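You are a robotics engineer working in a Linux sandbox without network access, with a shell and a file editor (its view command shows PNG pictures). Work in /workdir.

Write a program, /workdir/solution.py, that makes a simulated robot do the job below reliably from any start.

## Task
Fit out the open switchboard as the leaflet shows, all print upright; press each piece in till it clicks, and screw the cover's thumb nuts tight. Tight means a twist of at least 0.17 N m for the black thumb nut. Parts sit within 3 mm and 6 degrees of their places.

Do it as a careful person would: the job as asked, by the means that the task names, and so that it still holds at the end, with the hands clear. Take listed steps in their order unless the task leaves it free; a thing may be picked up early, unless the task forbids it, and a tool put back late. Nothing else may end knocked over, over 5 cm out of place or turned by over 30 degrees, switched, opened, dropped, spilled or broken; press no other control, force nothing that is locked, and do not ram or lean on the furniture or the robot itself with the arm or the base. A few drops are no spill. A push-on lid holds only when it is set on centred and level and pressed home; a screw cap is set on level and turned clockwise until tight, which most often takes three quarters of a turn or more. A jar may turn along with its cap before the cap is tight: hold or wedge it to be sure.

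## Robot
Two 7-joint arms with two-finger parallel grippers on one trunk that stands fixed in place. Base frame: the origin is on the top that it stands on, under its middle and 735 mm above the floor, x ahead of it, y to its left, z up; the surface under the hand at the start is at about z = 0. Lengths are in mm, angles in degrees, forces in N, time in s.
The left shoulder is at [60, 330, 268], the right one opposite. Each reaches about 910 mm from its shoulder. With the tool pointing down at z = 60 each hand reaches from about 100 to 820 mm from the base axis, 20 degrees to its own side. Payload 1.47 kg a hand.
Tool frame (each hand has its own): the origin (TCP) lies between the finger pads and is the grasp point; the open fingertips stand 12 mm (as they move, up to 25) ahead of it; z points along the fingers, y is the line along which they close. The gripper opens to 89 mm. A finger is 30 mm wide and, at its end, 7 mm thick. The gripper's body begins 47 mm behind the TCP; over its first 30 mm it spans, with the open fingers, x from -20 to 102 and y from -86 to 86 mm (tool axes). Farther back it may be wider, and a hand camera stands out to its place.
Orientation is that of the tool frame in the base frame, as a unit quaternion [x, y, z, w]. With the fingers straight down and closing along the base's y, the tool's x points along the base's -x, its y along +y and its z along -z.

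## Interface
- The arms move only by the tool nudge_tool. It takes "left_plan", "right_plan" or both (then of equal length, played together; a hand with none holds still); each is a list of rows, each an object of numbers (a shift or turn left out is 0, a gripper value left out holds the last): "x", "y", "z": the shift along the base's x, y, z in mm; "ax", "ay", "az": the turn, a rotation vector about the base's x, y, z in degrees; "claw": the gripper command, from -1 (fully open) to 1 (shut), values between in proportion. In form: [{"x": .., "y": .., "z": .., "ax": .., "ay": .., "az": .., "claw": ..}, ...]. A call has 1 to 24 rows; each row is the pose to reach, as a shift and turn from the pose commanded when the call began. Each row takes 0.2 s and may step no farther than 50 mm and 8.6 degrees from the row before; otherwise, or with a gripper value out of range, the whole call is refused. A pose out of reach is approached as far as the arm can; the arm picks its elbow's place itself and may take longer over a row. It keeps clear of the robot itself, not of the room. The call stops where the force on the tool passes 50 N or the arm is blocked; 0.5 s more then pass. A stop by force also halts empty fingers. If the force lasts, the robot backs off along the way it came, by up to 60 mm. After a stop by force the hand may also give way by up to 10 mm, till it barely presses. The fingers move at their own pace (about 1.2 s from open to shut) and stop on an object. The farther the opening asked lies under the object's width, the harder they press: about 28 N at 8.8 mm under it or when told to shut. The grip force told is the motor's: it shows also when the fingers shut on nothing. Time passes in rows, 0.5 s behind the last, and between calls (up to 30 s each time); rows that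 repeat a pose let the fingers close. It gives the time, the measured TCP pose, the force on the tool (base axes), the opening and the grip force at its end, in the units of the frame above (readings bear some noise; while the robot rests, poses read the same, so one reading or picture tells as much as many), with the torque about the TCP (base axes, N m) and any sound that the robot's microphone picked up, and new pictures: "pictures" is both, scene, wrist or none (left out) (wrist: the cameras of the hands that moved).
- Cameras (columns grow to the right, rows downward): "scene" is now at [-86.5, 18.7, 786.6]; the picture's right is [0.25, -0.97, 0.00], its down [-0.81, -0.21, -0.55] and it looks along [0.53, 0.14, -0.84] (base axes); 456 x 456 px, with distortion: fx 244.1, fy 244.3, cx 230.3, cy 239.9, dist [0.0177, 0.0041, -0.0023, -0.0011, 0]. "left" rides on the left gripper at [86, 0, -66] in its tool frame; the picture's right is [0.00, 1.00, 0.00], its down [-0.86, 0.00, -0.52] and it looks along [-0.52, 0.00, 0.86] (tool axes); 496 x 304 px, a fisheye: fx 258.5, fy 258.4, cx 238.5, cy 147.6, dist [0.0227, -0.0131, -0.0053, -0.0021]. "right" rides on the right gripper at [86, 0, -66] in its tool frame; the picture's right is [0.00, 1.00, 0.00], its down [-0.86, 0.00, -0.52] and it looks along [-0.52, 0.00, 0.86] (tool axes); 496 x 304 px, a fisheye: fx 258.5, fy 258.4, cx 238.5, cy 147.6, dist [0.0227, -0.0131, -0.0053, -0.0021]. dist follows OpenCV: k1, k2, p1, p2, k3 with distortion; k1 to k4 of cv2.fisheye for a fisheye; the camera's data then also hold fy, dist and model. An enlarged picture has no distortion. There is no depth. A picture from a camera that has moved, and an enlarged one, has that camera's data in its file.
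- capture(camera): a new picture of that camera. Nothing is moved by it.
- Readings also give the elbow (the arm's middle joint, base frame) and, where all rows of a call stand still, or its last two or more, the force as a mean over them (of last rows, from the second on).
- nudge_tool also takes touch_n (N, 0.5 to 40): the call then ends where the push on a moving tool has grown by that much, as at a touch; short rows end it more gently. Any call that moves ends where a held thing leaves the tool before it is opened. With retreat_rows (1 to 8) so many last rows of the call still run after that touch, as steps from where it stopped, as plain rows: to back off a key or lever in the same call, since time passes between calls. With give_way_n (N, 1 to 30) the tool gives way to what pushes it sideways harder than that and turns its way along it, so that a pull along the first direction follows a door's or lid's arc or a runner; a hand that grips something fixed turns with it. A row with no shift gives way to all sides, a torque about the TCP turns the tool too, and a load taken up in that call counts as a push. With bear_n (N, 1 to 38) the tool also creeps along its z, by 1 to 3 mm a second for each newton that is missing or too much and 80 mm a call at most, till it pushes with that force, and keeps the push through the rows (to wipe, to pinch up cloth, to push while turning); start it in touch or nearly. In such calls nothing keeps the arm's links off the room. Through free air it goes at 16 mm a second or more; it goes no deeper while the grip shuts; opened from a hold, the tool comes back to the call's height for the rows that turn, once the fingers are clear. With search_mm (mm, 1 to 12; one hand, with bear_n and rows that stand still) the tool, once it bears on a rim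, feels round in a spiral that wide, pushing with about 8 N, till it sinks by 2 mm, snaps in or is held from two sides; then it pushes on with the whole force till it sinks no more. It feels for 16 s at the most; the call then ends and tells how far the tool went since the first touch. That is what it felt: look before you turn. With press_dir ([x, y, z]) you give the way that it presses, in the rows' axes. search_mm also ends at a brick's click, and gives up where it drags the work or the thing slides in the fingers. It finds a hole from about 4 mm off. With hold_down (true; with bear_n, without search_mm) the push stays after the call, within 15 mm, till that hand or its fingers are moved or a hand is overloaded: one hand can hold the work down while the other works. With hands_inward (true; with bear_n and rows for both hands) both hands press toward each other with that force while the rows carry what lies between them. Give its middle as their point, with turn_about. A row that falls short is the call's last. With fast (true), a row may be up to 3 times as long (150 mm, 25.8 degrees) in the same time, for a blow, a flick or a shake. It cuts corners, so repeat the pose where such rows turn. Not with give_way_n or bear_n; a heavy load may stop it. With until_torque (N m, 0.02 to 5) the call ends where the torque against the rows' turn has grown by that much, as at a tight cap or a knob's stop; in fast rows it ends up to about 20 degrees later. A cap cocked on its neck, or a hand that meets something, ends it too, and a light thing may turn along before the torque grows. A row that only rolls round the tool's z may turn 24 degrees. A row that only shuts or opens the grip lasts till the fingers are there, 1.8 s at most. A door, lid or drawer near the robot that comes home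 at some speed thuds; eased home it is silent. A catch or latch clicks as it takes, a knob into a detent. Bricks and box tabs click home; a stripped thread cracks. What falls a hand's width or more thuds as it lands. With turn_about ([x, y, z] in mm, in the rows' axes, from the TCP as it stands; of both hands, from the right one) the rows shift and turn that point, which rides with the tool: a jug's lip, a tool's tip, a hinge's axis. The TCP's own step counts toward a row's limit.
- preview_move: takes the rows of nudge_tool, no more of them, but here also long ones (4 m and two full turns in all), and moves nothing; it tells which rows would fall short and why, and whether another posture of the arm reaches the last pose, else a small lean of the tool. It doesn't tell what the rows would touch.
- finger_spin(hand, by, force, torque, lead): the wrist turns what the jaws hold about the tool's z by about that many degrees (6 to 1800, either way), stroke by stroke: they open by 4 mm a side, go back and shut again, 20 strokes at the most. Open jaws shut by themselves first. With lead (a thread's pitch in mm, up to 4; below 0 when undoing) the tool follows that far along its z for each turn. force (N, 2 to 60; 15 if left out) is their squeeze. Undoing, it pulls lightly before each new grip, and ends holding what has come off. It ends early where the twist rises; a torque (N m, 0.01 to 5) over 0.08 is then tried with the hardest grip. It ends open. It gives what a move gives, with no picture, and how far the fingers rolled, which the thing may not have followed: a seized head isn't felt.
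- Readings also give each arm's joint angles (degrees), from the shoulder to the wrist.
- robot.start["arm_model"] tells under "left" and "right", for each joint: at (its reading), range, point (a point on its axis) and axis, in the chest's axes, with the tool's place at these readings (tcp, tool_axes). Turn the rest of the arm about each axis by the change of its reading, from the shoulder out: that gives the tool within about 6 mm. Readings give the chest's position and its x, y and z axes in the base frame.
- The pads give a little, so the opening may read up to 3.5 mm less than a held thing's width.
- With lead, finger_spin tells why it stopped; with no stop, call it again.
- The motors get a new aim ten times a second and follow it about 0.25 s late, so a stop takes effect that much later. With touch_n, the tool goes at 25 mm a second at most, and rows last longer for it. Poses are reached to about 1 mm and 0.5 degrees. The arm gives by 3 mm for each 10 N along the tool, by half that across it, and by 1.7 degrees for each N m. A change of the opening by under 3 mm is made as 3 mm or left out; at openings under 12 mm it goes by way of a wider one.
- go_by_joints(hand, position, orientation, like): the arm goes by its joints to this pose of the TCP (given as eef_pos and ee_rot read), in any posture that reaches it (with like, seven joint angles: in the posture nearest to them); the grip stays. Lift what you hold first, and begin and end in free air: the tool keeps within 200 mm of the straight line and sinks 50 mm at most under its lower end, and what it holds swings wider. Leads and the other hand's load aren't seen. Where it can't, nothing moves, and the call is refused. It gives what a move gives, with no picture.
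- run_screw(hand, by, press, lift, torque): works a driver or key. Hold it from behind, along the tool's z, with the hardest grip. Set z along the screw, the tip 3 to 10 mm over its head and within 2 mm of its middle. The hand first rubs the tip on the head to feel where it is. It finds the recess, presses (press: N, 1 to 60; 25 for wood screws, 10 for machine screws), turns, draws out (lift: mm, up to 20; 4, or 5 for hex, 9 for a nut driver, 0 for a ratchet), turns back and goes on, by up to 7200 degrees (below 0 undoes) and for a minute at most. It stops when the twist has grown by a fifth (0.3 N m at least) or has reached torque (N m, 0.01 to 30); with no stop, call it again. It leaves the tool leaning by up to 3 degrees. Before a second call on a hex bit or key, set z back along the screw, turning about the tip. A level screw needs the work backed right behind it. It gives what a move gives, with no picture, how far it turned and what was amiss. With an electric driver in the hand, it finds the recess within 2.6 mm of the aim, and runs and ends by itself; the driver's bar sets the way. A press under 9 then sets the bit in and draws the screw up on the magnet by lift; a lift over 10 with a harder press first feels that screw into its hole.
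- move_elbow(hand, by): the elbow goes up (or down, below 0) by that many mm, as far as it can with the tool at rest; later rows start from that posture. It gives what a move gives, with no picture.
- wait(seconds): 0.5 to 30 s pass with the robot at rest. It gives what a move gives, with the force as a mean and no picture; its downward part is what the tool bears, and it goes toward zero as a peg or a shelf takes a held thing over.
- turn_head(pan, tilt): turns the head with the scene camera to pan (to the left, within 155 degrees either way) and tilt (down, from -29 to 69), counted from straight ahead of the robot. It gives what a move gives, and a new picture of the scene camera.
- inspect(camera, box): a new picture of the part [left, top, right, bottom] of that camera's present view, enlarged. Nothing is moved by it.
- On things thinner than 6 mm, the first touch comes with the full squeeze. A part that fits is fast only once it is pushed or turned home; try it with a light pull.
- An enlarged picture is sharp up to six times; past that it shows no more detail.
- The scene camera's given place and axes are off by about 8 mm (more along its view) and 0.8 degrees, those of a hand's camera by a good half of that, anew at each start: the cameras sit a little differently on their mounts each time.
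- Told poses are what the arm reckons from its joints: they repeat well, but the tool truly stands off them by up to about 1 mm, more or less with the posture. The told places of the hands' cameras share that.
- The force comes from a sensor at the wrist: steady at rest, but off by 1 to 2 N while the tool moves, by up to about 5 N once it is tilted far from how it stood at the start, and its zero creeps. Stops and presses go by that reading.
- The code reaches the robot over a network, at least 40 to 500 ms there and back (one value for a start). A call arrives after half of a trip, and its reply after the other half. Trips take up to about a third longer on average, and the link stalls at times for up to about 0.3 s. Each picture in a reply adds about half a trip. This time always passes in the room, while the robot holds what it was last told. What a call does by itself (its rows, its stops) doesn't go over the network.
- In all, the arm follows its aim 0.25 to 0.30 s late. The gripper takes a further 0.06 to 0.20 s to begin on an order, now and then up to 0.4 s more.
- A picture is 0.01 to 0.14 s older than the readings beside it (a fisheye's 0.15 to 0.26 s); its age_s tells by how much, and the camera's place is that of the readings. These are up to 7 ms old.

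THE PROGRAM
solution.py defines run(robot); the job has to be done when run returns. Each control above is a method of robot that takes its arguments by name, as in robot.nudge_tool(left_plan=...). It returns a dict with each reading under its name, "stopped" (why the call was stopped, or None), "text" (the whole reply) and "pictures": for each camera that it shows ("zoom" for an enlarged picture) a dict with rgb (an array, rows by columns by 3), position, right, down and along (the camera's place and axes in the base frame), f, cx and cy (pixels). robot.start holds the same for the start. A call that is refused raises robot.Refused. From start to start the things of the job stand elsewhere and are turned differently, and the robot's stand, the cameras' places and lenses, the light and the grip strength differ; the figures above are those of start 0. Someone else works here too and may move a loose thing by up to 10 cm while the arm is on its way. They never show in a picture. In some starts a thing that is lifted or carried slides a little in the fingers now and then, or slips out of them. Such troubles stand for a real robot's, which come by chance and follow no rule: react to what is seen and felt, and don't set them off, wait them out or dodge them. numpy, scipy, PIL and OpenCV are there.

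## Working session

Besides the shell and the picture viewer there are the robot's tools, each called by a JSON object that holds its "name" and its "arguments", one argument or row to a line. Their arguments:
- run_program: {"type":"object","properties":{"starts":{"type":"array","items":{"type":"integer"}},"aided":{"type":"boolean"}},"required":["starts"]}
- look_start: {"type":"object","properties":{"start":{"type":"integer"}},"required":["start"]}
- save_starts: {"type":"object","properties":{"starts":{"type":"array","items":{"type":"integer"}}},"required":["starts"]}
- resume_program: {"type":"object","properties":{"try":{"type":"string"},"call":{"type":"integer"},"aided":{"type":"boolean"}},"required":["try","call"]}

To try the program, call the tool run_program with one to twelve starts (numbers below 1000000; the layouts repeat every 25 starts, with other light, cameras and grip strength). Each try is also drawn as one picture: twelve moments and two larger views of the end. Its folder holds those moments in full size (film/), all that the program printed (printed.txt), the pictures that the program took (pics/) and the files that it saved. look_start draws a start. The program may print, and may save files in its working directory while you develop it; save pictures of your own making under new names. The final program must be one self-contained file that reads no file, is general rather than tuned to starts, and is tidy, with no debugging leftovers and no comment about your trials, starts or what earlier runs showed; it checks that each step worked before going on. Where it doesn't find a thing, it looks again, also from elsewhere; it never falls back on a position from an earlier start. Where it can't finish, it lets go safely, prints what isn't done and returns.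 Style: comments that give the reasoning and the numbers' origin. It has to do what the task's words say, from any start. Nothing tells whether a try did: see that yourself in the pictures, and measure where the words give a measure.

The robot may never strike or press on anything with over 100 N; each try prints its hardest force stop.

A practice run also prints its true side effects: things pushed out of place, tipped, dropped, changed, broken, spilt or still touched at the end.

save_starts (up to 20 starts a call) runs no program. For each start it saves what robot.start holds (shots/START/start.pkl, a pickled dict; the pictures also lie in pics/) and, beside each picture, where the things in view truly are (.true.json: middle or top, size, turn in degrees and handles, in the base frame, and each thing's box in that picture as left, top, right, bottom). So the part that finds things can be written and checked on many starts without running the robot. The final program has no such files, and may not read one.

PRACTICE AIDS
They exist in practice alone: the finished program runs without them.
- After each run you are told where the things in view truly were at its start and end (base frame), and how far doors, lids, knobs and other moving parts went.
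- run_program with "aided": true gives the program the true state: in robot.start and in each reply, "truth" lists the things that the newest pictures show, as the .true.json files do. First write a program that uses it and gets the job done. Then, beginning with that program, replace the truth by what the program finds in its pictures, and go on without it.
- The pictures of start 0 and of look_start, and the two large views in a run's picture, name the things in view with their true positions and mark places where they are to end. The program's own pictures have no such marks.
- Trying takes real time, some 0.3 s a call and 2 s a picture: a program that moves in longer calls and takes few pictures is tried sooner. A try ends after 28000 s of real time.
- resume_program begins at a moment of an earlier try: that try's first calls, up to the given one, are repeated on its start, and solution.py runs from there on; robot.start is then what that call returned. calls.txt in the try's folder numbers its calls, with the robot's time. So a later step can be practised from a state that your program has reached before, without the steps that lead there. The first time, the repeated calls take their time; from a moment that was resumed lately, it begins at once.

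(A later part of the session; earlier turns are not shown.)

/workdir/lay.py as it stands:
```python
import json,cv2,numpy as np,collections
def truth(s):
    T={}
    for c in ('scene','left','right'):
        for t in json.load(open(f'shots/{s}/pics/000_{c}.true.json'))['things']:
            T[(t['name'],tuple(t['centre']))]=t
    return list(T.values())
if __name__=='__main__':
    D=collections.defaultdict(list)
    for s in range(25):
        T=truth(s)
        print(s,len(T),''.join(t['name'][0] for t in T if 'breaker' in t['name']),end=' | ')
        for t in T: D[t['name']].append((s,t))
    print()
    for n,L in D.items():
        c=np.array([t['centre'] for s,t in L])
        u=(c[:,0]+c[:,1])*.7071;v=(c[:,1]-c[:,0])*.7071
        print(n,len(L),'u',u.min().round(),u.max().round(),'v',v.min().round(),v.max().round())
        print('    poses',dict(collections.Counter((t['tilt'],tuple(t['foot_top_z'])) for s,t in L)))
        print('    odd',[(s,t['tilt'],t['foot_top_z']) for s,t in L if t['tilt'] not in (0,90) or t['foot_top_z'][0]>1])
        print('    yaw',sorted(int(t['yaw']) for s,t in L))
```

```bash
cd /workdir && cat src/4_finding.py dbg.py x3.py sh.sh build.sh; ls runs/018*
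```

```text
# ---------------------------------------------------------------------------------------------
# Finding the switchboard, and the cameras' errors with it.
# ---------------------------------------------------------------------------------------------
BENCH_MIDDLE, BENCH_RADIUS = (480, 300), 540  # all of the bench that the arms can reach


def box_by_rail(view):
    """The box's two possible poses if this view shows its khaki rail (254 x 35) whole."""
    khaki = cv2.morphologyEx(view.colours[..., KHAKI], cv2.MORPH_OPEN, np.ones((5, 5))) > 128
    for outline in cv2.findContours(khaki.astype(np.uint8), cv2.RETR_EXTERNAL, cv2.CHAIN_APPROX_NONE)[0]:
        eye, rays = view.pose[:3, 3], view.rays(outline[:, 0])
        spots = eye + rays * (RAIL_TOP - eye[2]) / rays[:, 2:]
        middle, sides, yaw = cv2.minAreaRect(spots[:, :2].astype(np.float32))
        if abs(max(sides) - 254) < 20 and abs(min(sides) - 35) < 8:
            return [frame([*middle, 0], Z * (yaw + 90 * (sides[0] < sides[1]) + turn)) for turn in (0, 180)]
    return []


def calibrate(views):
    """Gives the box's pose, or None, and corrects the places of the cameras that saw it.  The
    box stands flat and its size is known, so views from all round leave one way for a camera to
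    sit.  The first round uses only views that show the whole rail, the later ones all."""
    box, spots = None, BOX.edges[0][::25]
    for reaches in ((7, 5, 4, 3, 2, 1.5), (5, 3, 2, 1.5), (2.5, 1.5)):
        sightings = []
        for view in views:
            starts = [box] if view.camera.calibrated and box is not None else box_by_rail(view)
            fits = [fit([view], BOX, start, loose=(8, 8, 8, .7, .7, 2), reaches=reaches) for start in starts]
            pose, share = max(fits, key=lambda f: f[1], default=(np.eye(4), 0))
            inside = view.sees(put(pose, spots), [])
            if share > .5 and inside.mean() > .4:
                sightings.append((view, pose, spots[inside], view.project(put(pose, spots[inside]))[0]))
        if len(sightings) < 2:
            return None
        cameras = list({view.camera for view, *_ in sightings})

        def misses(x):
            for camera, error in zip(cameras, x[3:].reshape(-1, 6)):
                camera.error, camera.calibrated = frame(error[:3], error[3:]), True
            pose = frame([*x[:2], 0], Z * x[2])
            return np.concatenate(
                [(view.project(put(pose, local))[0] - pixels).ravel() for view, _, local, pixels in sightings]
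                + [x[3:] / np.tile([5, 5, 5, .5, .5, .5], len(cameras))])  # the errors' stated size

        box = sightings[0][1]
        guess = np.r_[box[:2, 3], turn_between(np.eye(4), box)[2], np.zeros(6 * len(cameras))]
        best = least_squares(misses, guess, loss="soft_l1").x
        spread = np.median(abs(misses(best)))
        box = frame([*best[:2], 0], Z * best[2])
    return box if spread < 1.5 else None  # pixels


# ---------------------------------------------------------------------------------------------
# Finding the loose pieces.
# ---------------------------------------------------------------------------------------------
ON_TOP = 5, 5, .01, .01, .01, 5  # how loose the pose of a thing is that stands flat
# Kinds with the same body, which only a lever's colour tells apart.
LOOKALIKES = ({"main switch", "leakage switch"}, {"green breaker", "blue breaker", "yellow breaker"})


class Piece:
    def __init__(self, kind, pose, lead=0.):
        self.kind, self.solid, self.pose = kind, SHAPES[kind], pose
        self.lead = lead  # by how much this kind and way round fit better than any other

    def become(self, other):
        vars(self).update(vars(other))

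    @property
    def centre(self):
        return put(self.pose, self.solid.centre)

    @property
    def body(self):
        return self.solid, self.pose


def standing(solid, up):
    """The solid's pose on the top, over the origin, with this axis of its own pointing up."""
    pose = frame(turn=X * 180 if up[2] < 0 else np.cross(up, Z) * 90) @ frame(-solid.centre)
    return frame(-Z * put(pose, solid.skin)[:, 2].min()) @ pose


def resting(kind, rare):
    """Poses in which the piece can rest on the top; the rare ones follow a fall."""
    thin_in_y = kind.endswith(("bar", "plate"))
    if kind in ("cover", "nut"):
        ups = [Z] + [X] * (rare and kind == "nut")
    elif kind.endswith(("switch", "breaker", "base")):
        ups = [Z, X, -X] + [Y, -Y] * rare + [-Z] * (rare and kind == "surge base")
    else:
        ups = [Z, Y if thin_in_y else X] + [X if thin_in_y else Y] * rare
    return [standing(SHAPES[kind], up) for up in ups]


def twins(kind, pose):
    """The kinds and poses that fill nearly the same room as this one, and differ from it."""
    yield kind, pose
    if kind.endswith(("switch", "breaker", "base", "cover")):
        half_turn = frame(turn=Z * 180)
    elif kind not in ("entry plate", "nut"):  # these look the same either way up
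        middle = Z * 8.1 if kind.endswith("bar") else SHAPES[kind].centre  # of the coloured body
        half_turn = turned(np.eye(4), middle, Y * 180)
    else:
        return
    yield kind, pose @ half_turn
    for other in next((sorted(group - {kind}) for group in LOOKALIKES if kind in group), []):
        yield other, pose
        yield other, pose @ half_turn


def settle(views, solid, pose, others):
    """A fit that keeps the piece's tilt, unless a free one is clearly better: it may lean."""
    flat = fit(views, solid, pose, others, ON_TOP, reaches=(4, 2.5, 1.5))
    if not .3 < flat[1] < .7:
        return flat
    free = fit(views, solid, flat[0], others, (4, 4, 3, 6, 6, 4), reaches=(5, 4, 2.5, 1.5))
    return free if free[1] > flat[1] + .08 else flat


def identify(views, kind, pose, others):
    """The piece among the twins whose colours and edges fit best, and its share of edges."""
    options = []
    for other, twin in twins(kind, pose):
        twin, edges = fit(views, SHAPES[other], twin, others, ON_TOP, reaches=(2.5, 1.5))
        due, met = colour_votes(views, SHAPES[other], twin, others)
        marks = np.delete(met - due / 2, [SHAPES[other].paint[0], METAL]).sum()  # levers and labels
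        options.append((edges + marks / 500, other, twin, edges))  # 5 mm2 weigh as much as 1 %
    options.sort(key=lambda option: -option[0])
    merit, kind, pose, edges = options[0]
    return Piece(kind, pose, merit - options[1][0] if options[1:] else 1), edges


def colour_share(views, solid, pose, others):
    """How much of what should be in sight has its colour; little in sight counts against it."""
    due, met = (votes[:METAL].sum() for votes in colour_votes(views, solid, pose, others))
    return met / (due + 50)


def gap(a, pose_a, b, pose_b):
    """The least that two solids can be apart, by the balls around them."""
    return norm(put(pose_a, a.centre) - put(pose_b, b.centre)) - a.radius - b.radius


def overlap(a, pose_a, b, pose_b):
    """Whether two solids reach into one another by more than a fit may be off."""
    if gap(a, pose_a, b, pose_b) > 0:
        return False
    for first, second, between in ((a, b, inv(pose_a) @ pose_b), (b, a, inv(pose_b) @ pose_a)):
        under_skin = second.faces[0][::5] - 1.5 * second.faces[1][::5]
        if (first.distance(put(between, under_skin)) < 0).mean() > .1:
            return True
    return False


def find(views, wanted, known, middle=BENCH_MIDDLE, radius=BENCH_RADIUS, rare=False):
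    """Looks for the wanted kinds (one entry a piece) among the known (solid, pose) things and
    gives the pieces that it finds.  The clearest are taken first, as they explain away false
    matches and tell what they hide of the others."""
    slices, wanted, found = Slices(views, middle, radius), list(wanted), []
    tops = slices.tops(known)
    # Whatever covers a disc of 90 mm is no small piece: the floor, a leaflet, a tray.
    large = slices.grown(~slices.grown(slices.bare | slices.grown(tops > 0, 30), 45), 45)
    large |= slices.grown(large & (slices.cut(0, RUST) > .9), 22)  # the tray's wall is much like the plate
    levels = (0, (tops < 3.5) & ~large), (4, (tops > 2) & (tops < 12))  # the top, the box's floor
    rough = [(score, kind, pose) for kind in dict.fromkeys(wanted) for rest in resting(kind, rare)
             for height, within in levels[:1 if SHAPES[kind].paint[0] == WHITE else 2]
             for score, pose in slices.search(SHAPES[kind], frame(Z * height) @ rest, within)]
    rough.sort(key=lambda hit: -hit[0])
    for least_edges in (.65, .55, .45):
        doubtful = []
        for score, kind, pose in rough:
            solid = SHAPES[kind]
            near = [thing for thing in known + [piece.body for piece in found] if gap(solid, pose, *thing) < 60]
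            if kind not in wanted or any(overlap(solid, pose, *thing) for thing in near) \
                    or colour_share(views, solid, pose, near) < .5:
                continue
            pose, edges = settle(views, solid, pose, near)
            if edges < .3:
                continue
            piece, edges = identify(views, kind, pose, near)
            if edges > least_edges and piece.kind in wanted and colour_share(views, *piece.body, near) > .55:
                wanted.remove(piece.kind)
                found.append(piece)
            else:
                doubtful.append((edges, piece.kind, piece.pose))
        rough = sorted(doubtful, key=lambda hit: -hit[0])
    return found


# ================= development hooks (not part of the final program) =================
import pickle, time, os, sys, traceback
np.set_printoptions(precision=1, suppress=True, linewidth=220)
class Dev:
    n = 0; views = 0; t0 = time.time(); quiet = 0; box = None
def say(*a): print(f'[{Dev.n}]', *a, flush=True)
class Tap:
    def __init__(s, robot): s.r = robot; s.start = robot.start; s.Refused = robot.Refused
    def __getattr__(s, name):
        if name.startswith('_'): raise AttributeError(name)
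        def call(**k):
            try: r = getattr(s.r, name)(**k)
            except s.r.Refused as e: say(name, 'REFUSED', e); raise
            Dev.n += 1
            if name == 'inspect': return r
            h = k.get('hand') or ('left' if 'left_plan' in k else 'right')
            opt = {a: b for a, b in k.items() if a not in ('left_plan', 'right_plan', 'hand', 'position', 'orientation', 'like')}
            rows = k.get(h + '_plan')
            if rows and 'claw' in rows[0]: opt['open'] = round((1 - rows[0]['claw']) * 44.5, 1)
            extra = {a: b for a, b in r.items() if not a.startswith(('left', 'right', 'chest', 'head', 'time_s', 'text', 'pictures', 'stopped', 'truth'))}
            p = np.array(r[h + '_eef_pos'])
            say(f"  t{r['time_s']:.0f}", name[:6], h[0], opt or '', p, '' if Dev.box is None else put(inv(Dev.box), p), 'F', r[h + '_ft_force'], 'o', r[h + '_opening'], 'g', r[h + '_grasp_force'], (r['stopped'] or '').replace('the force on the tool changed by as much as was asked; the commanded pose now lies on the row\'s line, as far along as the tool got', 'TOUCH'), extra or '')
            return r
        return call
    def __reduce__(s): return (type(None), ())
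_look = Arm.look
def look(self, *a, **k):
    v = _look(self, *a, **k); v.name = f'{Dev.n:04d}'
    pickle.dump(dict(jpg=cv2.imencode('.png', v.rgb)[1], told=v.told, f=v.f, centre=v.centre, side=self.side, error=self.camera.error, white=self.camera.white,
                     hands=[(float(a.reading('opening')), a.pose) for a in self.rig.arms]), open(f'v{v.name}.pkl', 'wb'))
    return v
Arm.look = look
_glide = Arm.glide
def glide(self, *goals, **k):
    r = _glide(self, *goals, **k)
    if k.get('touch_n'): say('      miss', self.pose[:3, 3] - goals[-1][:3, 3], turn_between(goals[-1], self.pose))
    return r
Arm.glide = glide
_fit = fit
def fit(views, solid, pose, *a, **k):
    out, share = _fit(views, solid, pose, *a, **k)
    caller = sys._getframe(1).f_code.co_name
    if caller not in ('calibrate', 'settle', 'identify', '<listcomp>', '<genexpr>'):
        name = next((n for n, s in SHAPES.items() if s is solid), 'box'); d = inv(pose) @ out
        say('   fit', caller, name, f'{share:.2f}', 'shift', put(d, solid.centre) - solid.centre, 'turn', turn_between(np.eye(4), d))
        pickle.dump((name, out), open(f'f{views[-1].name}_{name[:3]}.pkl', 'wb'))
    return out, share
_settle = settle
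def settle(views, solid, pose, others):
    out, share = _settle(views, solid, pose, others)
    if sys._getframe(1).f_code.co_name == 'check':
        name = next(n for n, s in SHAPES.items() if s is solid)
        say('   check', name, f'{share:.2f} col {colour_share(views, solid, out, others):.2f}', put(out, solid.centre) - put(pose, solid.centre), turn_between(pose, out))
    return out, share
def _wrap(cls, name, before=None, after=None):
    f = getattr(cls, name)
    def g(self, *a, **k):
        if before: before(self, *a, **k)
        t = time.process_time(); r = f(self, *a, **k)
        if after: after(self, r, time.process_time() - t, *a, **k)
        return r
    setattr(cls, name, g)
def _pieces(b, r, t, *a, **k):
    Dev.box = b.box
    say(f'search {t:.0f}s missing', b.missing(), '; '.join(f'{p.kind} {p.centre.round()} {np.array(upmost(p.pose)).astype(int)} {p.lead:.2f}' for p in b.loose))
_wrap(Bench, 'search', after=_pieces)
_wrap(Bench, 'find_box', after=lambda b, r, t, *a: say('box', b.box[:3, 3], turn_between(np.eye(4), b.box), [(x.camera.error[:3, 3], turn_between(np.eye(4), x.camera.error) * 10) for x in b.rig.arms]))
_wrap(Bench, 'make_sure', after=lambda b, r, t, p: say('sure', p.kind, f'{p.lead:.2f}'))
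_wrap(Job, 'pick', before=lambda j, g: say('PICK', g.piece.kind, g.arm.side, g.piece.centre, f'score {g.score:.2f} merit {g.hold.merit:.2f} w', g.hold.width, 'o', g.opening, 'z', (g.piece.pose @ g.hold.pose)[:3, 2] * 10))
_wrap(Job, 'hand_over', before=lambda j, *a: say('HANDOVER'))
_wrap(Job, 'put_down', before=lambda j, a, p: say('PUTDOWN', p[:3, 3]))
_wrap(Job, 'insert', before=lambda j, *a, **k: (say('INSERT', j.rig.left.piece.kind), keep(j)))
_wrap(Job, 'fetch', before=lambda j, k, s: (say('FETCH', k, f'real {time.time() - Dev.t0:.0f} cpu {time.process_time():.0f}'), keep(j)))
def keep(job):
    b = job.bench; P = lambda p: p and (p.kind, p.pose, p.lead, getattr(p, 'up', None))
    state = dict(n=Dev.n, start={k: v for k, v in job.rig.robot.start.items() if k in ('arm_model', 'chest position', 'chest axes', 'pictures')}, box=b.box, fitted=[P(p) for p in b.fitted], loose=[P(p) for p in b.loose],
                 cams=[vars(a.camera) for a in job.rig.arms], held=[(P(a.piece), a.hold and tuple(a.hold)) for a in job.rig.arms], top=np.packbits(b.top), strange=b.strange.astype(np.float32))
    pickle.dump(state, open(f's{Dev.n:04d}.pkl', 'wb'))
def restore(robot, path):
    state = pickle.load(open(path, 'rb')); last = robot.start
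    robot.start = state['start']; job = Job(robot); job.rig.last = last; b = job.bench
    def P(t):
        if t: p = Piece(*t[:3]); p.up = t[3]; return p
    Dev.n = state['n']; Dev.box = b.box = state['box']; b.fitted = [P(t) for t in state['fitted']]; b.loose = [P(t) for t in state['loose']]
    for a, c, (p, h) in zip(job.rig.arms, state['cams'], state['held']):
        vars(a.camera).update(c); a.piece = P(p); a.hold = h and Hold(*h)
    b.slices = Slices([], BENCH_MIDDLE, BENCH_RADIUS); n = b.slices.count
    b.top = np.unpackbits(state['top'])[:n * n].reshape(n, n) > 0; b.strange = state['strange'].astype(float)
    return job
def run(robot):
    robot = Tap(robot)
    job = Job(robot)
    try:
        job.bench.survey()
        for kind, at in (STEPS[14:] if os.getcwd()[-1] in '27' else STEPS[5:10] + STEPS[14:]):
            seat = job.bench.box @ frame(at)
            job.fetch(kind, seat)
            job.insert(seat)
    except Exception: traceback.print_exc(file=sys.stdout)
    print(' '*1500)
#!/bin/bash
# short log: sh.sh RUNDIR from to
sed -e 's/{"left joints allow[^]]*\]}\?//; s/{"right joints allow[^]]*\]}\?//; s/stopped in row \([0-9]*\) ([a-z]* hand): the force on the tool changed by as much as was asked; the commanded pose now lies on the row.s line, as far along as the tool got/TOUCH r\1/' $1/printed.txt | awk -v a=${2:-0} -v b=${3:-99999} '{ if (match($0,/^\[[0-9]+\]/)) n=substr($0,2,RLENGTH-2)+0; if (n>=a && n<=b) print }' | cut -c1-${4:-260}
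#!/bin/bash
cd /workdir; python3 - <<'P'
import glob
open('sol.py','w').write('\n\n'.join(open(f).read() for f in sorted(glob.glob('src/[0-9]*.py'))))
P
if [ "$1" = go ]; then cp sol.py solution.py; elif [ -n "$1" ]; then cat sol.py dbg.py "$@" > solution.py; fi
runs/018_start0:
calls.txt
f0055_sur.pkl
f0061_box.pkl
f0061_sur.pkl
f0070_sur.pkl
f0091_car.pkl
f0097_box.pkl
f0097_car.pkl
f0106_car.pkl
f0123_car.pkl
f0129_box.pkl
f0129_car.pkl
f0138_car.pkl
f0147_box.pkl
f0147_gre.pkl
f0156_gre.pkl
film
film.png
pics
printed.txt
s0039.pkl
s0059.pkl
s0070.pkl
s0095.pkl
s0106.pkl
s0127.pkl
s0138.pkl
s0145.pkl
s0156.pkl
solution.py
v0002.pkl
v0004.pkl
v0006.pkl
v0008.pkl
v0010.pkl
v0012.pkl
v0015.pkl
v0017.pkl
v0019.pkl
v0021.pkl
v0024.pkl
v0026.pkl
v0028.pkl
v0030.pkl
v0032.pkl
v0035.pkl
v0037.pkl
v0039.pkl
v0041.pkl
v0043.pkl
v0045.pkl
v0048.pkl
v0055.pkl
v0061.pkl
v0063.pkl
v0070.pkl
v0072.pkl
v0075.pkl
v0077.pkl
v0079.pkl
v0081.pkl
v0084.pkl
v0091.pkl
v0097.pkl
v0099.pkl
v0106.pkl
v0108.pkl
v0111.pkl
v0113.pkl
v0116.pkl
v0123.pkl
v0129.pkl
v0131.pkl
v0138.pkl
v0142.pkl
v0147.pkl
v0149.pkl
v0156.pkl
v0159.pkl
v0170.pkl

runs/018_start2:
calls.txt
film
film.png
pics
printed.txt
s0039.pkl
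s0045.pkl
solution.py
v0002.pkl
v0004.pkl
v0006.pkl
v0008.pkl
v0010.pkl
v0012.pkl
v0015.pkl
v0017.pkl
v0019.pkl
v0021.pkl
v0024.pkl
v0026.pkl
v0028.pkl
v0030.pkl
v0032.pkl
v0035.pkl
v0037.pkl
v0039.pkl
v0042.pkl

runs/018_start8:
calls.txt
f0058_sur.pkl
f0064_box.pkl
f0064_sur.pkl
f0073_sur.pkl
f0088_car.pkl
f0094_box.pkl
f0094_car.pkl
f0103_car.pkl
f0113_car.pkl
f0119_box.pkl
f0119_car.pkl
f0128_car.pkl
f0137_box.pkl
f0137_gre.pkl
f0146_gre.pkl
film
film.png
pics
printed.txt
s0039.pkl
s0062.pkl
s0073.pkl
s0092.pkl
s0103.pkl
s0117.pkl
s0128.pkl
s0135.pkl
s0146.pkl
solution.py
v0002.pkl
v0004.pkl
v0006.pkl
v0008.pkl
v0010.pkl
v0012.pkl
v0015.pkl
v0017.pkl
v0019.pkl
v0021.pkl
v0024.pkl
v0026.pkl
v0028.pkl
v0030.pkl
v0032.pkl
v0035.pkl
v0037.pkl
v0039.pkl
v0042.pkl
v0045.pkl
v0047.pkl
v0051.pkl
v0058.pkl
v0064.pkl
v0066.pkl
v0073.pkl
v0075.pkl
v0077.pkl
v0080.pkl
v0088.pkl
v0094.pkl
v0096.pkl
v0103.pkl
v0106.pkl
v0113.pkl
v0119.pkl
v0121.pkl
v0128.pkl
v0132.pkl
v0137.pkl
v0139.pkl
v0146.pkl
v0149.pkl
v0160.pkl
v0162.pkl
v0164.pkl
v0166.pkl
v0168.pkl
v0170.pkl
v0172.pkl
v0174.pkl
v0176.pkl
v0178.pkl
v0180.pkl
v0183.pkl
v0185.pkl
v0187.pkl
v0189.pkl
v0191.pkl
v0193.pkl
v0195.pkl
v0198.pkl
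v0200.pkl
v0202.pkl
v0204.pkl
v0206.pkl
v0209.pkl
v0211.pkl
v0213.pkl
v0215.pkl
v0217.pkl
v0219.pkl
v0221.pkl
v0224.pkl
v0226.pkl
v0228.pkl
v0230.pkl
v0232.pkl
v0235.pkl
v0237.pkl
v0239.pkl
v0241.pkl
v0243.pkl
v0245.pkl
v0247.pkl
v0250.pkl
v0252.pkl
v0254.pkl
v0256.pkl
v0258.pkl
v0261.pkl
v0263.pkl
v0265.pkl
v0267.pkl
v0269.pkl
v0271.pkl
v0273.pkl
v0276.pkl
v0278.pkl
v0280.pkl
v0282.pkl
v0284.pkl
v0287.pkl
v0289.pkl
v0291.pkl
v0293.pkl
v0295.pkl
v0297.pkl
v0299.pkl
v0302.pkl
v0304.pkl
v0306.pkl
v0308.pkl
v0310.pkl
v0313.pkl
v0315.pkl
```

```bash
cd /workdir && ./sh.sh runs/018_start8 39 60 250; echo; ./sh.sh runs/018_start8 146 162 300; echo ----; ./sh.sh runs/018_start2 39 60 400;  echo ----; ./sh.sh runs/018_start0 156 180 400
```

```text
[39] box [508.3 367.6   0. ] [ 0.  0. 45.] [(array([ 4.8, -0.4,  0.9]), array([-2.2, -5.3,  1.9])), (array([-0.6, -3. ,  0. ]), array([ 2.7, -7.4, -0.7]))]
[39] search 20s missing [] cover [783. 588.  11.] [0 0 1] 0.95; cartridge [393. -70.   7.] [-1  0  0] 0.08; cartridge [302. -57.   7.] [-1  0  0] 0.04; blue bar [551. 176.   6.] [0 1 0] 0.14; nut [714. 365.   8.] [0 0 1] 1.00; leakage switch [244.  7
[39] FETCH surge base real 192 cpu 25
[40]   t85 go_by_ l  [455.3 474.6 381.2] [ 38.1 113.1 381.2] F [0.2, 0.1, -0.6] o 88.8 g 0.0  
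[41]   t89 go_by_ r  [256.4 243.7 282.5] [-265.8   90.5  282.5] F [-0.3, -0.2, 0.1] o 88.8 g 0.0  
[43]   t92 go_by_ r  [ 355.1 -329.4  355. ] [-601.2 -384.6  355. ] F [-0.3, 0.0, 0.2] o 88.8 g 0.1  
[44]   t95 go_by_ l  [220.4 326.2 267.3] [-232.9  174.3  267.3] F [0.2, 0.8, -0.7] o 88.8 g 0.2  
[46]   t99 go_by_ r  [190.5  85.9 282.8] [-423.9   25.5  282.8] F [-0.4, 0.1, 0.1] o 88.8 g 0.1  
[47] sure surge base 0.01
[47] PICK surge base right [144.1 198.4  17.8] score 1.86 merit 0.96 w 80.0 o 89 z [ -0.   0. -10.]
[48]   t102 go_by_ l  [359.  157.7 589.5] [-254.   -42.9  589.5] F [0.5, 0.2, -0.2] o 88.8 g 0.0  
[49]   t104 go_by_ r  [144.  198.1 122.3] [-377.5  137.7  122.3] F [-0.1, -0.1, -0.4] o 88.8 g 0.1  
[50]   t105 nudge_ r {'open': 89.0} [144.6 198.2 122. ] [-377.   137.3  122. ] F [-0.2, -0.1, -0.1] o 88.8 g 0.0  
[51]    check green breaker 0.96 col 0.83 [-2.3  0.8  0. ] [ 0.  -0.   0.1]
[51]    check surge base 0.62 col 0.98 [-1.8  0.5 -0. ] [ 0.  -0.   0.2]
[52]   t109 nudge_ r {'touch_n': 8} [142.2 198.2  36.5] [-378.7  139.    36.5] F [-0.2, -0.1, 0.2] o 88.8 g 0.0  
[52]       miss [-0.1 -0.6 -0.7] [-0.4 -0.2  0.1]
[53]   t111 nudge_ r {'open': 0.0} [141.4 198.7  38.6] [-378.9  140.    38.6] F [-0.7, 0.1, 2.6] o 80.0 g 27.9  
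[54]   t112 nudge_ r  [142.6 198.  135.8] [-378.6  138.6  135.8] F [-0.2, 0.2, -0.8] o 80.0 g 27.5  
[54] HANDOVER
[55]   t116 go_by_ r  [399.2  17.2 165.4] [-324.9 -170.7  165.4] F [-0.4, 0.1, -1.0] o 80.0 g 28.1  
[56]   t121 go_by_ l  [400.  123.5 243.7] [-249.2  -96.1  243.7] F [2.4, 1.0, 0.7] o 88.8 g 0.0  
[57]   t122 nudge_ l {'open': 57.0} [400.  123.5 243.7] [-249.2  -96.1  243.7] F [2.5, 1.1, 0.8] o 56.8 g 0.0  
[58]    fit hand_over surge base 0.62 shift [ 0.8 -0.4 -1.9] turn [0.1 0.1 0.2]
[59]   t127 nudge_ l {'touch_n': 8} [399.7  60.4 178.3] [-294.  -140.5  178.3] F [2.7, 1.1, 0.7] o 56.8 g 0.0  
[59]       miss [-0.   0.6  0.3] [0.  0.  0.1]
[60]   t129 nudge_ l {'open': 0.0} [399.6  60.5 178.3] [-294.  -140.3  178.3] F [2.7, 0.8, 0.9] o 45.2 g 27.2  

[146]    fit insert green breaker 0.79 shift [ 0.6 -0.2 -0.5] turn [0.  0.2 0. ]
[146] FETCH green breaker real 649 cpu 27
[146] sure green breaker 1.16
[146] PICK green breaker right [255.5 245.8  37.3] score 2.00 merit 1.00 w 17.6 o 31.6 z [ -0.  -0. -10.]
[147]   t307 go_by_ r  [254.9 246.  134.1] [-265.2   93.2  134.1] F [-0.1, -0.2, -0.3] o 58.8 g 0.1  
[148]   t308 nudge_ r {'open': 31.6} [254.8 246.1 134.4] [-265.2   93.3  134.4] F [-0.3, -0.1, -0.1] o 32.0 g 0.1  
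[149]    check leakage switch 0.77 col 0.90 [ 0.2  0.4 -0. ] [-0.   0.  -0.7]
[149]    check green breaker 0.87 col 0.92 [ 3.2  0.8 -0. ] [-0.   0.   0.2]
[149]    check blue breaker 0.80 col 0.92 [0.5 1.5 0. ] [-0.   0.   0.3]
[149]    check yellow breaker 0.73 col 0.96 [0.4 0.3 1.8] [-1.2 -1.2 -0.9]
[149]    check yellow breaker 0.77 col 0.97 [ 0.6  1.1 -0. ] [-0.  0.  0.]
[149]    check blank 0.80 col 0.80 [0.9 0.8 0. ] [-0.  -0.  -0.1]
[150]   t312 nudge_ r {'touch_n': 8} [259.2 246.3  71.1] [-261.9   90.3   71.1] F [-0.3, -0.3, -0.1] o 32.0 g 0.1  
[150]       miss [ 0.5 -0.3  0.2] [-0.5  0.2  0.2]
[151]   t313 nudge_ r {'open': 0.0} [259.2 246.3  71.4] [-261.9   90.3   71.4] F [-0.4, -0.3, -0.1] o 17.6 g 28.2  
[152]   t314 nudge_ r  [258.6 247.1 170.8] [-261.8   91.3  170.8] F [-0.5, 0.0, -0.9] o 17.6 g 28.3  
[152] PUTDOWN [380.  20.   0.]
[153]   t316 go_by_ r  [379.5  19.2 171.1] [-337.4 -155.3  171.1] F [-0.2, 0.1, -1.0] o 17.6 g 28.0  
[154]   t318 nudge_ r {'touch_n': 3} [379.9  20.3 139.9] [-336.4 -154.8  139.9] F [-0.9, -0.6, 0.8] o 17.6 g 28.0 stopped in row 2 (right hand): TOUCH 
[154]       miss [-0.1  0.3 72. ] [ 0.1 -0.1  0.1]
[155]   t320 nudge_ r {'open': 26.6} [379.9  20.3 139.8] [-336.4 -154.8  139.8] F [0.0, -0.1, 0.0] o 26.8 g 0.9  
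[156]   t321 nudge_ r  [379.7  20.4 202.1] [-336.5 -154.6  202.1] F [-0.3, -0.4, -0.2] o 26.8 g 0.1  
[156] sure green breaker 1.16
[156] PICK green breaker left [379.9  20.3 106.2] score 2.00 merit 1.00 w 44.8 o 58.8 z [  0.   0. -10.]
[157]   t323 go_by_ r  [ 354.7 -329.6  354.8] [-601.6 -384.4  354.8] F [-0.4, -0.2, -0.2] o 26.8 g 0.0  {'heard': 'thud, thud'}
[158]   t325 go_by_ l  [388.4  21.3 188.2] [-329.7 -160.1  188.2] F [-0.1, -0.5, -0.5] o 54.3 g 0.0  
[159]   t327 nudge_ l {'open': 58.8} [388.6  20.3 188.1] [-330.2 -161.   188.1] F [0.1, -0.2, -0.9] o 59.1 g 0.1  
[160]    check blue bar 0.79 col 0.86 [ 0.9  0.8 -1.7] [-1.5  1.9 -0.3]
[160]    check blue breaker 0.74 col 0.97 [-0.4  0.4 -0. ] [ 0.  -0.   0.4]
[160]    check blue breaker 0.82 col 0.96 [-0.8 -1.4  0. ] [ 0.  -0.  -0.3]
[160]    check blank 0.72 col 0.92 [-1.6 -1.4 -0. ] [ 0.  -0.  -0.3]
[160]    check green breaker 0.08 col 0.18 [ 1.2 -0.7  0. ] [0.  0.  1.8]
[161]   t333 go_by_ l  [683.2 519.4 336.6] [231.  -16.3 336.6] F [-0.6, -1.5, -1.0] o 59.1 g 0.1  
----
[39] box [509.4 367.6   0. ] [ 0.  0. 45.] [(array([-1.8, -0.6,  9.8]), array([1.3, 1.8, 0.1])), (array([-0.4,  1.5, -2.1]), array([-2.4,  5.8, -1.4]))]
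[39] search 19s missing [] cover [770. 569.  11.] [0 0 1] 1.05; blue bar [625. 242.   6.] [0 1 0] 0.05; cartridge [545. 150.   7.] [-1  0  0] 0.07; nut [665. 308.   8.] [0 0 1] 1.00; nut [545. 224.   8.] [0 0 1] 1.00; cartridge [195. 124.   7.] [-1  0  0] 0.09; leakage switch [337. -38.  18.] [1 0 0] 0.27; green breaker [459.  45.  37.] [0 0 1] 0.72; blank [231.  56.   8.] [1 0 0] 0.13; blue break
[39] FETCH cover real 179 cpu 24
[39] sure cover 1.05
[39] PICK cover left [770.4 568.9  11. ] score 1.80 merit 0.80 w 7 o 21 z [  0.   0. -10.]
[40]   t82 go_by_ l  [685.1 582.3 134.8] [276.   27.8 134.8] F [0.0, -0.2, -0.4] o 88.8 g 0.0  
[41]   t84 nudge_ l {'open': 21.0} [685.1 582.1 135. ] [275.9  27.6 135. ] F [0.0, -0.1, -0.5] o 20.9 g 0.1  
[42]    check cover 0.73 col 0.98 [-1.  -0.6  0. ] [ 0.  -0.  -0.1]
[43]   t90 nudge_ l {'touch_n': 8} [684.7 582.2  29.4] [275.7  28.   29.4] F [-0.1, 0.6, 0.9] o 20.9 g 0.2  
[43]       miss [0.5 0.4 0.1] [0.3 0.3 0.1]
[44]   t91 nudge_ l {'open': 0.0} [684.7 581.7  29.4] [275.3  27.6  29.4] F [0.1, -0.9, 0.1] o 7.9 g 28.5  
[45]   t93 nudge_ l  [683.5 581.8 129. ] [274.5  28.6 129. ] F [0.0, -0.1, -1.7] o 7.9 g 28.0  
[45] INSERT cover
[46]   t94 go_by_ l  [614.3 513.7 143.8] [177.4  29.3 143.8] F [0.3, -0.2, 0.0] o 0.0 g 23.3 stopped (left hand): the held thing left the tool; the commanded pose is now the measured one 
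Traceback (most recent call last):
  File "solution.py", line 1633, in run
    job.insert(seat)
    ~~~~~~~~~~^^^^^^
  File "solution.py", line 1594, in g
    t = time.process_time(); r = f(self, *a, **k)
                                 ~^^^^^^^^^^^^^^^
  File "solution.py", line 1495, in insert
    arm.travel(raised(piece.solid, seat) @ seat @ hold)
    ~~~~~~~~~~^^^^^^^^^^^^^^^^^^^^^^^^^^^^^^^^^^^^^^^^^
  File "solution.py", line 956, in travel
    arm.swing(stop, goal if stop is angles else arm.chain(stop)[0])
    ~~~~~~~~~^^^^^^^^^^^^^^^^^^^^^^^^^^^^^^^^^^^^^^^^^^^^^^^^^^^^^^
  File "solution.py", line 969, in swing
    self.check_arrival(goal)
    ~~~~~~~~~~~~~~~~~~^^^^^^
  File "solution.py", line 992, in check_arrival
    self.check_grip()
    ~~~~~~~~~~~~~~~^^
  File "solution.py", line 1002, in check_grip
    raise Trouble(f"the {piece.kind} has left the fingers")
<run_path>.Trouble: the cover has left the fingers
                                                                                                                                                                                                                                                                                                                                                                                                                
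----
[156]    fit insert green breaker 0.77 shift [-0.2  0.3  0.5] turn [ 0.2  2.4 -0.1]
[156] FETCH green breaker real 651 cpu 27
[156] sure green breaker 1.43
[156] PICK green breaker right [293.5 223.6  37.3] score 2.00 merit 1.00 w 17.6 o 31.6 z [ -0.   0. -10.]
[157]   t309 go_by_ r  [293.7 224.  134.5] [-253.7   50.8  134.5] F [-0.3, -0.1, -0.2] o 47.7 g 0.0  
[158]   t310 nudge_ r {'open': 31.6} [293.8 223.8 134.3] [-253.8   50.6  134.3] F [0.0, -0.2, 0.2] o 31.5 g 0.2  
[159]    check main switch 0.84 col 0.98 [ 1.9  1.2 -0. ] [ 0.   0.  -0.2]
[159]    check green breaker 0.87 col 0.91 [ 0.7  0.8 -0. ] [-0.  -0.   0.1]
[159]    check yellow breaker 0.94 col 0.93 [ 0.6  1.5 -0. ] [-0.  -0.   0.2]
[159]    check yellow breaker 0.88 col 0.95 [ 0.7  0.  -0. ] [ 0.  -0.  -0.2]
[159]    check blue breaker 0.84 col 0.91 [ 3.3  0.5 -0.6] [ 0.  -3.6  0.5]
[160]   t314 nudge_ r {'touch_n': 8} [294.1 224.6  71. ] [-253.    50.9   71. ] F [0.2, -0.4, 0.5] o 31.5 g 0.0  
[160]       miss [-0.   0.2  0.1] [-0.1 -0.3  0. ]
[161]   t315 nudge_ r {'open': 0.0} [294.  224.2  70.9] [-253.4   50.7   70.9] F [0.2, -0.2, 0.2] o 17.7 g 27.9  
[162]   t317 nudge_ r  [293.8 224.8 170.9] [-253.1   51.3  170.9] F [0.5, 0.2, -0.2] o 17.7 g 27.7  
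[162] PUTDOWN [380.   0.   0.]
[163]   t319 go_by_ r  [380.2  -0.2 170.4] [-351.2 -168.9  170.4] F [0.1, 0.4, -0.6] o 17.7 g 27.9  
[164]   t324 nudge_ r {'touch_n': 3} [380.5   0.6  70.5] [-350.4 -168.5   70.5] F [0.3, -0.4, 0.5] o 17.7 g 28.2 stopped in row 3 (right hand): TOUCH 
[164]       miss [0.5 0.6 2.6] [ 0.1 -0.1 -0.2]
[165]   t325 nudge_ r {'open': 26.6} [380.5   0.6  70.5] [-350.4 -168.5   70.5] F [0.0, -0.2, 0.3] o 26.8 g 0.0  
[166]   t326 nudge_ r  [379.7  -0.5 133.2] [-351.7 -168.7  133.2] F [0.0, -0.1, -0.1] o 26.8 g 0.0  
[166] sure green breaker 1.43
[166] PICK green breaker left [380.5   0.6  36.8] score 2.00 merit 1.00 w 44.8 o 58.8 z [  0.   0. -10.]
[167]   t328 go_by_ r  [ 355.  -330.1  354.5] [-602.3 -384.3  354.5] F [-0.1, 0.0, 0.4] o 26.8 g 0.1  
[168]   t330 go_by_ l  [390.1   1.7 131.3] [-342.8 -174.5  131.3] F [0.1, -0.1, 0.3] o 54.3 g 0.1  
[169]   t332 nudge_ l {'open': 58.8} [389.2   0.3 131.2] [-344.4 -174.9  131.2] F [0.0, -0.1, 0.2] o 59.3 g 0.0  
[170]    check blue bar 0.74 col 0.87 [-0.3 -0.1  0. ] [-0.  -0.  -1.1]
[170]    check leakage switch 0.93 col 0.86 [-0.6  1.  -0. ] [-0.   0.  -0.7]
[170]    check blue breaker 0.72 col 0.92 [-3.1  2.   3. ] [-2.1  1.4 -0. ]
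[170]    check yellow breaker 0.94 col 0.92 [-0.8 -0.9 -0. ] [ 0.  -0.  -0.6]
[170]    check green breaker 0.88 col 0.95 [-2.   0.6 -0. ] [-0.  -0.   0.1]
[171]   t336 nudge_ l {'touch_n': 8} [386.7   1.5  68.4] [-345.4 -172.3   68.4] F [0.1, -0.3, 0.4] o 59.3 g 0.0  
[171]       miss [-0.3  0.3 -0.2] [ 0.  -0.1  0.3]
[172]   t338 nudge_ l {'open': 0.0} [387.    1.7  68.5] [-345.  -172.3   68.5] F [-0.3, -0.2, 0.5] o 44.8 g 27.4  
[173]   t339 nudge_ l  [386.6   0.7 169.8] [-346.  -172.8  169.8] F [0.1, 0.4, 0.3] o 29.3 g 1.3 stopped in row 3 (left hand): the held thing left the tool; the commanded pose is now the measured one 
Traceback (most recent call last):
  File "solution.py", line 1632, in run
    job.fetch(kind, seat)
    ~~~~~~~~~^^^^^^^^^^^^
  File "solution.py", line 1594, in g
    t = time.process_time(); r = f(self, *a, **k)
                                 ~^^^^^^^^^^^^^^^
  File "solution.py", line 1475, in fetch
    self.pick(max(filter(None, grasps), key=lambda grasp: grasp.score))
    ~~~~~~~~~^^^^^^^^^^^^^^^^^^^^^^^^^^^^^^^^^^^^^^^^^^^^^^^^^^^^^^^^^^
  File "solution.py", line 1594, in g
    t = time.process_time(); r = f(self, *a, **k)
                                 ~^^^^^^^^^^^^^^^
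  File "solution.py", line 1427, in pick
    arm.move(raised(*piece.body) @ tool)
    ~~~~~~~~^^^^^^^^^^^^^^^^^^^^^^^^^^^^
  File "solution.py", line 989, in move
    self.check_arrival(goals[-1])
    ~~~~~~~~~~~~~~~~~~^^^^^^^^^^^
  File "solution.py", line 992, in check_arrival
    self.check_grip()
    ~~~~~~~~~~~~~~~^^
  File "solution.py", line 1002, in check_grip
    raise Trouble(f"the {piece.kind} has left the fingers")
<run_path>.Trouble: the green breaker has left the fingers
                                                                                                                                                                                                                                                                                                                                                                                                                
```

```bash
cd /workdir && ls runs/018_start0/film runs/018_start2/film; tail -5 runs/018_start0/calls.txt | cut -c1-400; tail -3 runs/018_start2/calls.txt | cut -c1-400; cat tv.py; cat mont.py
```

```text
runs/018_start0/film:
00_0s.png
01_19s.png
02_40s.png
03_56s.png
04_95s.png
05_116s.png
06_147s.png
07_176s.png
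08_211s.png
09_253s.png
10_300s.png
11_339s.png

runs/018_start2/film:
00_0s.png
01_5s.png
02_10s.png
03_17s.png
04_22s.png
05_28s.png
06_41s.png
07_48s.png
08_54s.png
09_82s.png
10_90s.png
11_95s.png
169 332.0 s nudge_tool
170 332.1 s inspect
171 335.6 s nudge_tool
172 337.6 s nudge_tool
173 339.0 s nudge_tool
44 91.1 s nudge_tool
45 92.6 s nudge_tool
46 94.5 s go_by_joints
"""offline helpers"""
import pickle,glob,time,sys,cv2,numpy as np,mont
from sol import *
np.set_printoptions(precision=2,suppress=True,linewidth=200)
def load(d):
    cams={'left':Camera(),'right':Camera()};V=[]
    for f in sorted(glob.glob(d+'/[lr]?.pkl')):
        r=pickle.load(open(f,'rb'));p,R=r['tool'];v=View(r['pictures']['zoom'],cams[r['hand']],[(gripper(89),from_axes(p,*R.T))]);v.name=f[-6:-4];V.append(v)
    for c in cams.values(): c.balance([v for v in V if v.camera is c])
    return V,cams
PAL=np.array([(150,110,70),(255,255,255),(0,0,0),(255,130,0),(255,0,0),(255,255,0),(0,200,0),(0,80,255),(170,190,120),(120,0,60),(255,0,255)],np.uint8)
def classes(v): return PAL[v.colours[...,:METAL].argmax(2)][:,:,::-1].copy()
def draw(v,things,k=2,col=(255,0,255)):
    im=cv2.resize(v.rgb[:,:,::-1],None,fx=k,fy=k,interpolation=cv2.INTER_CUBIC)
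    for s,T in things:
        P=put(T,s.edges[0]);P=P[v.sees(P,list(things))]
        for q in v.project(P)[0]: cv2.circle(im,(int((q[0]+.5)*k*16-8),int((q[1]+.5)*k*16-8)),12,col,-1,cv2.LINE_AA,4)
    return im
from lay import truth
NAMES={'grey front cover':'cover','cable entry plate':'entry plate','red main switch':'main switch','black leakage switch':'leakage switch','surge protector base':'surge base','orange surge cartridge':'cartridge','green circuit breaker':'green breaker','blue circuit breaker':'blue breaker','yellow circuit breaker':'yellow breaker','blue neutral bar':'blue bar','green earth bar':'green bar','black thumb nut':'nut'}
WANT=['blue bar','green bar','entry plate','main switch','leakage switch','surge base']+['cartridge']*2+['green breaker','blue breaker','yellow breaker']*2+['cover']+['nut','blank']*2
def loadcal(d):
    V,c=load(d);b,e=pickle.load(open('cal.pkl','rb'))[d]
    for h in c:c[h].error=e[h]
    return V,c,b
def isTrue(s,kind,pose):
    c=put(pose,SHAPES[kind].centre)
    return any(NAMES[t['name']]==kind and norm(c-t['centre'])<5 for t in truth(s%25))
import sys,cv2,numpy as np
def mont(files,out,cols=3,scale=1.0,labels=True):
    ims=[cv2.imread(f) if isinstance(f,str) else f for f in files]
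    ims=[cv2.resize(i,None,fx=scale,fy=scale,interpolation=cv2.INTER_CUBIC if scale>1 else cv2.INTER_AREA) for i in ims]
    h=max(i.shape[0] for i in ims);w=max(i.shape[1] for i in ims)
    rows=(len(ims)+cols-1)//cols
    M=np.zeros((rows*h,cols*w,3),np.uint8)
    for k,i in enumerate(ims):
        r,c=divmod(k,cols)
        M[r*h:r*h+i.shape[0],c*w:c*w+i.shape[1]]=i
        if labels and isinstance(files[k],str):
            cv2.putText(M,'/'.join(files[k].split('/')[-3::2])[-30:],(c*w+3,r*h+12),0,0.4,(0,255,255),1)
    cv2.imwrite(out,M)
if __name__=='__main__':
    mont(sys.argv[4:],sys.argv[1],int(sys.argv[2]),float(sys.argv[3]))
```

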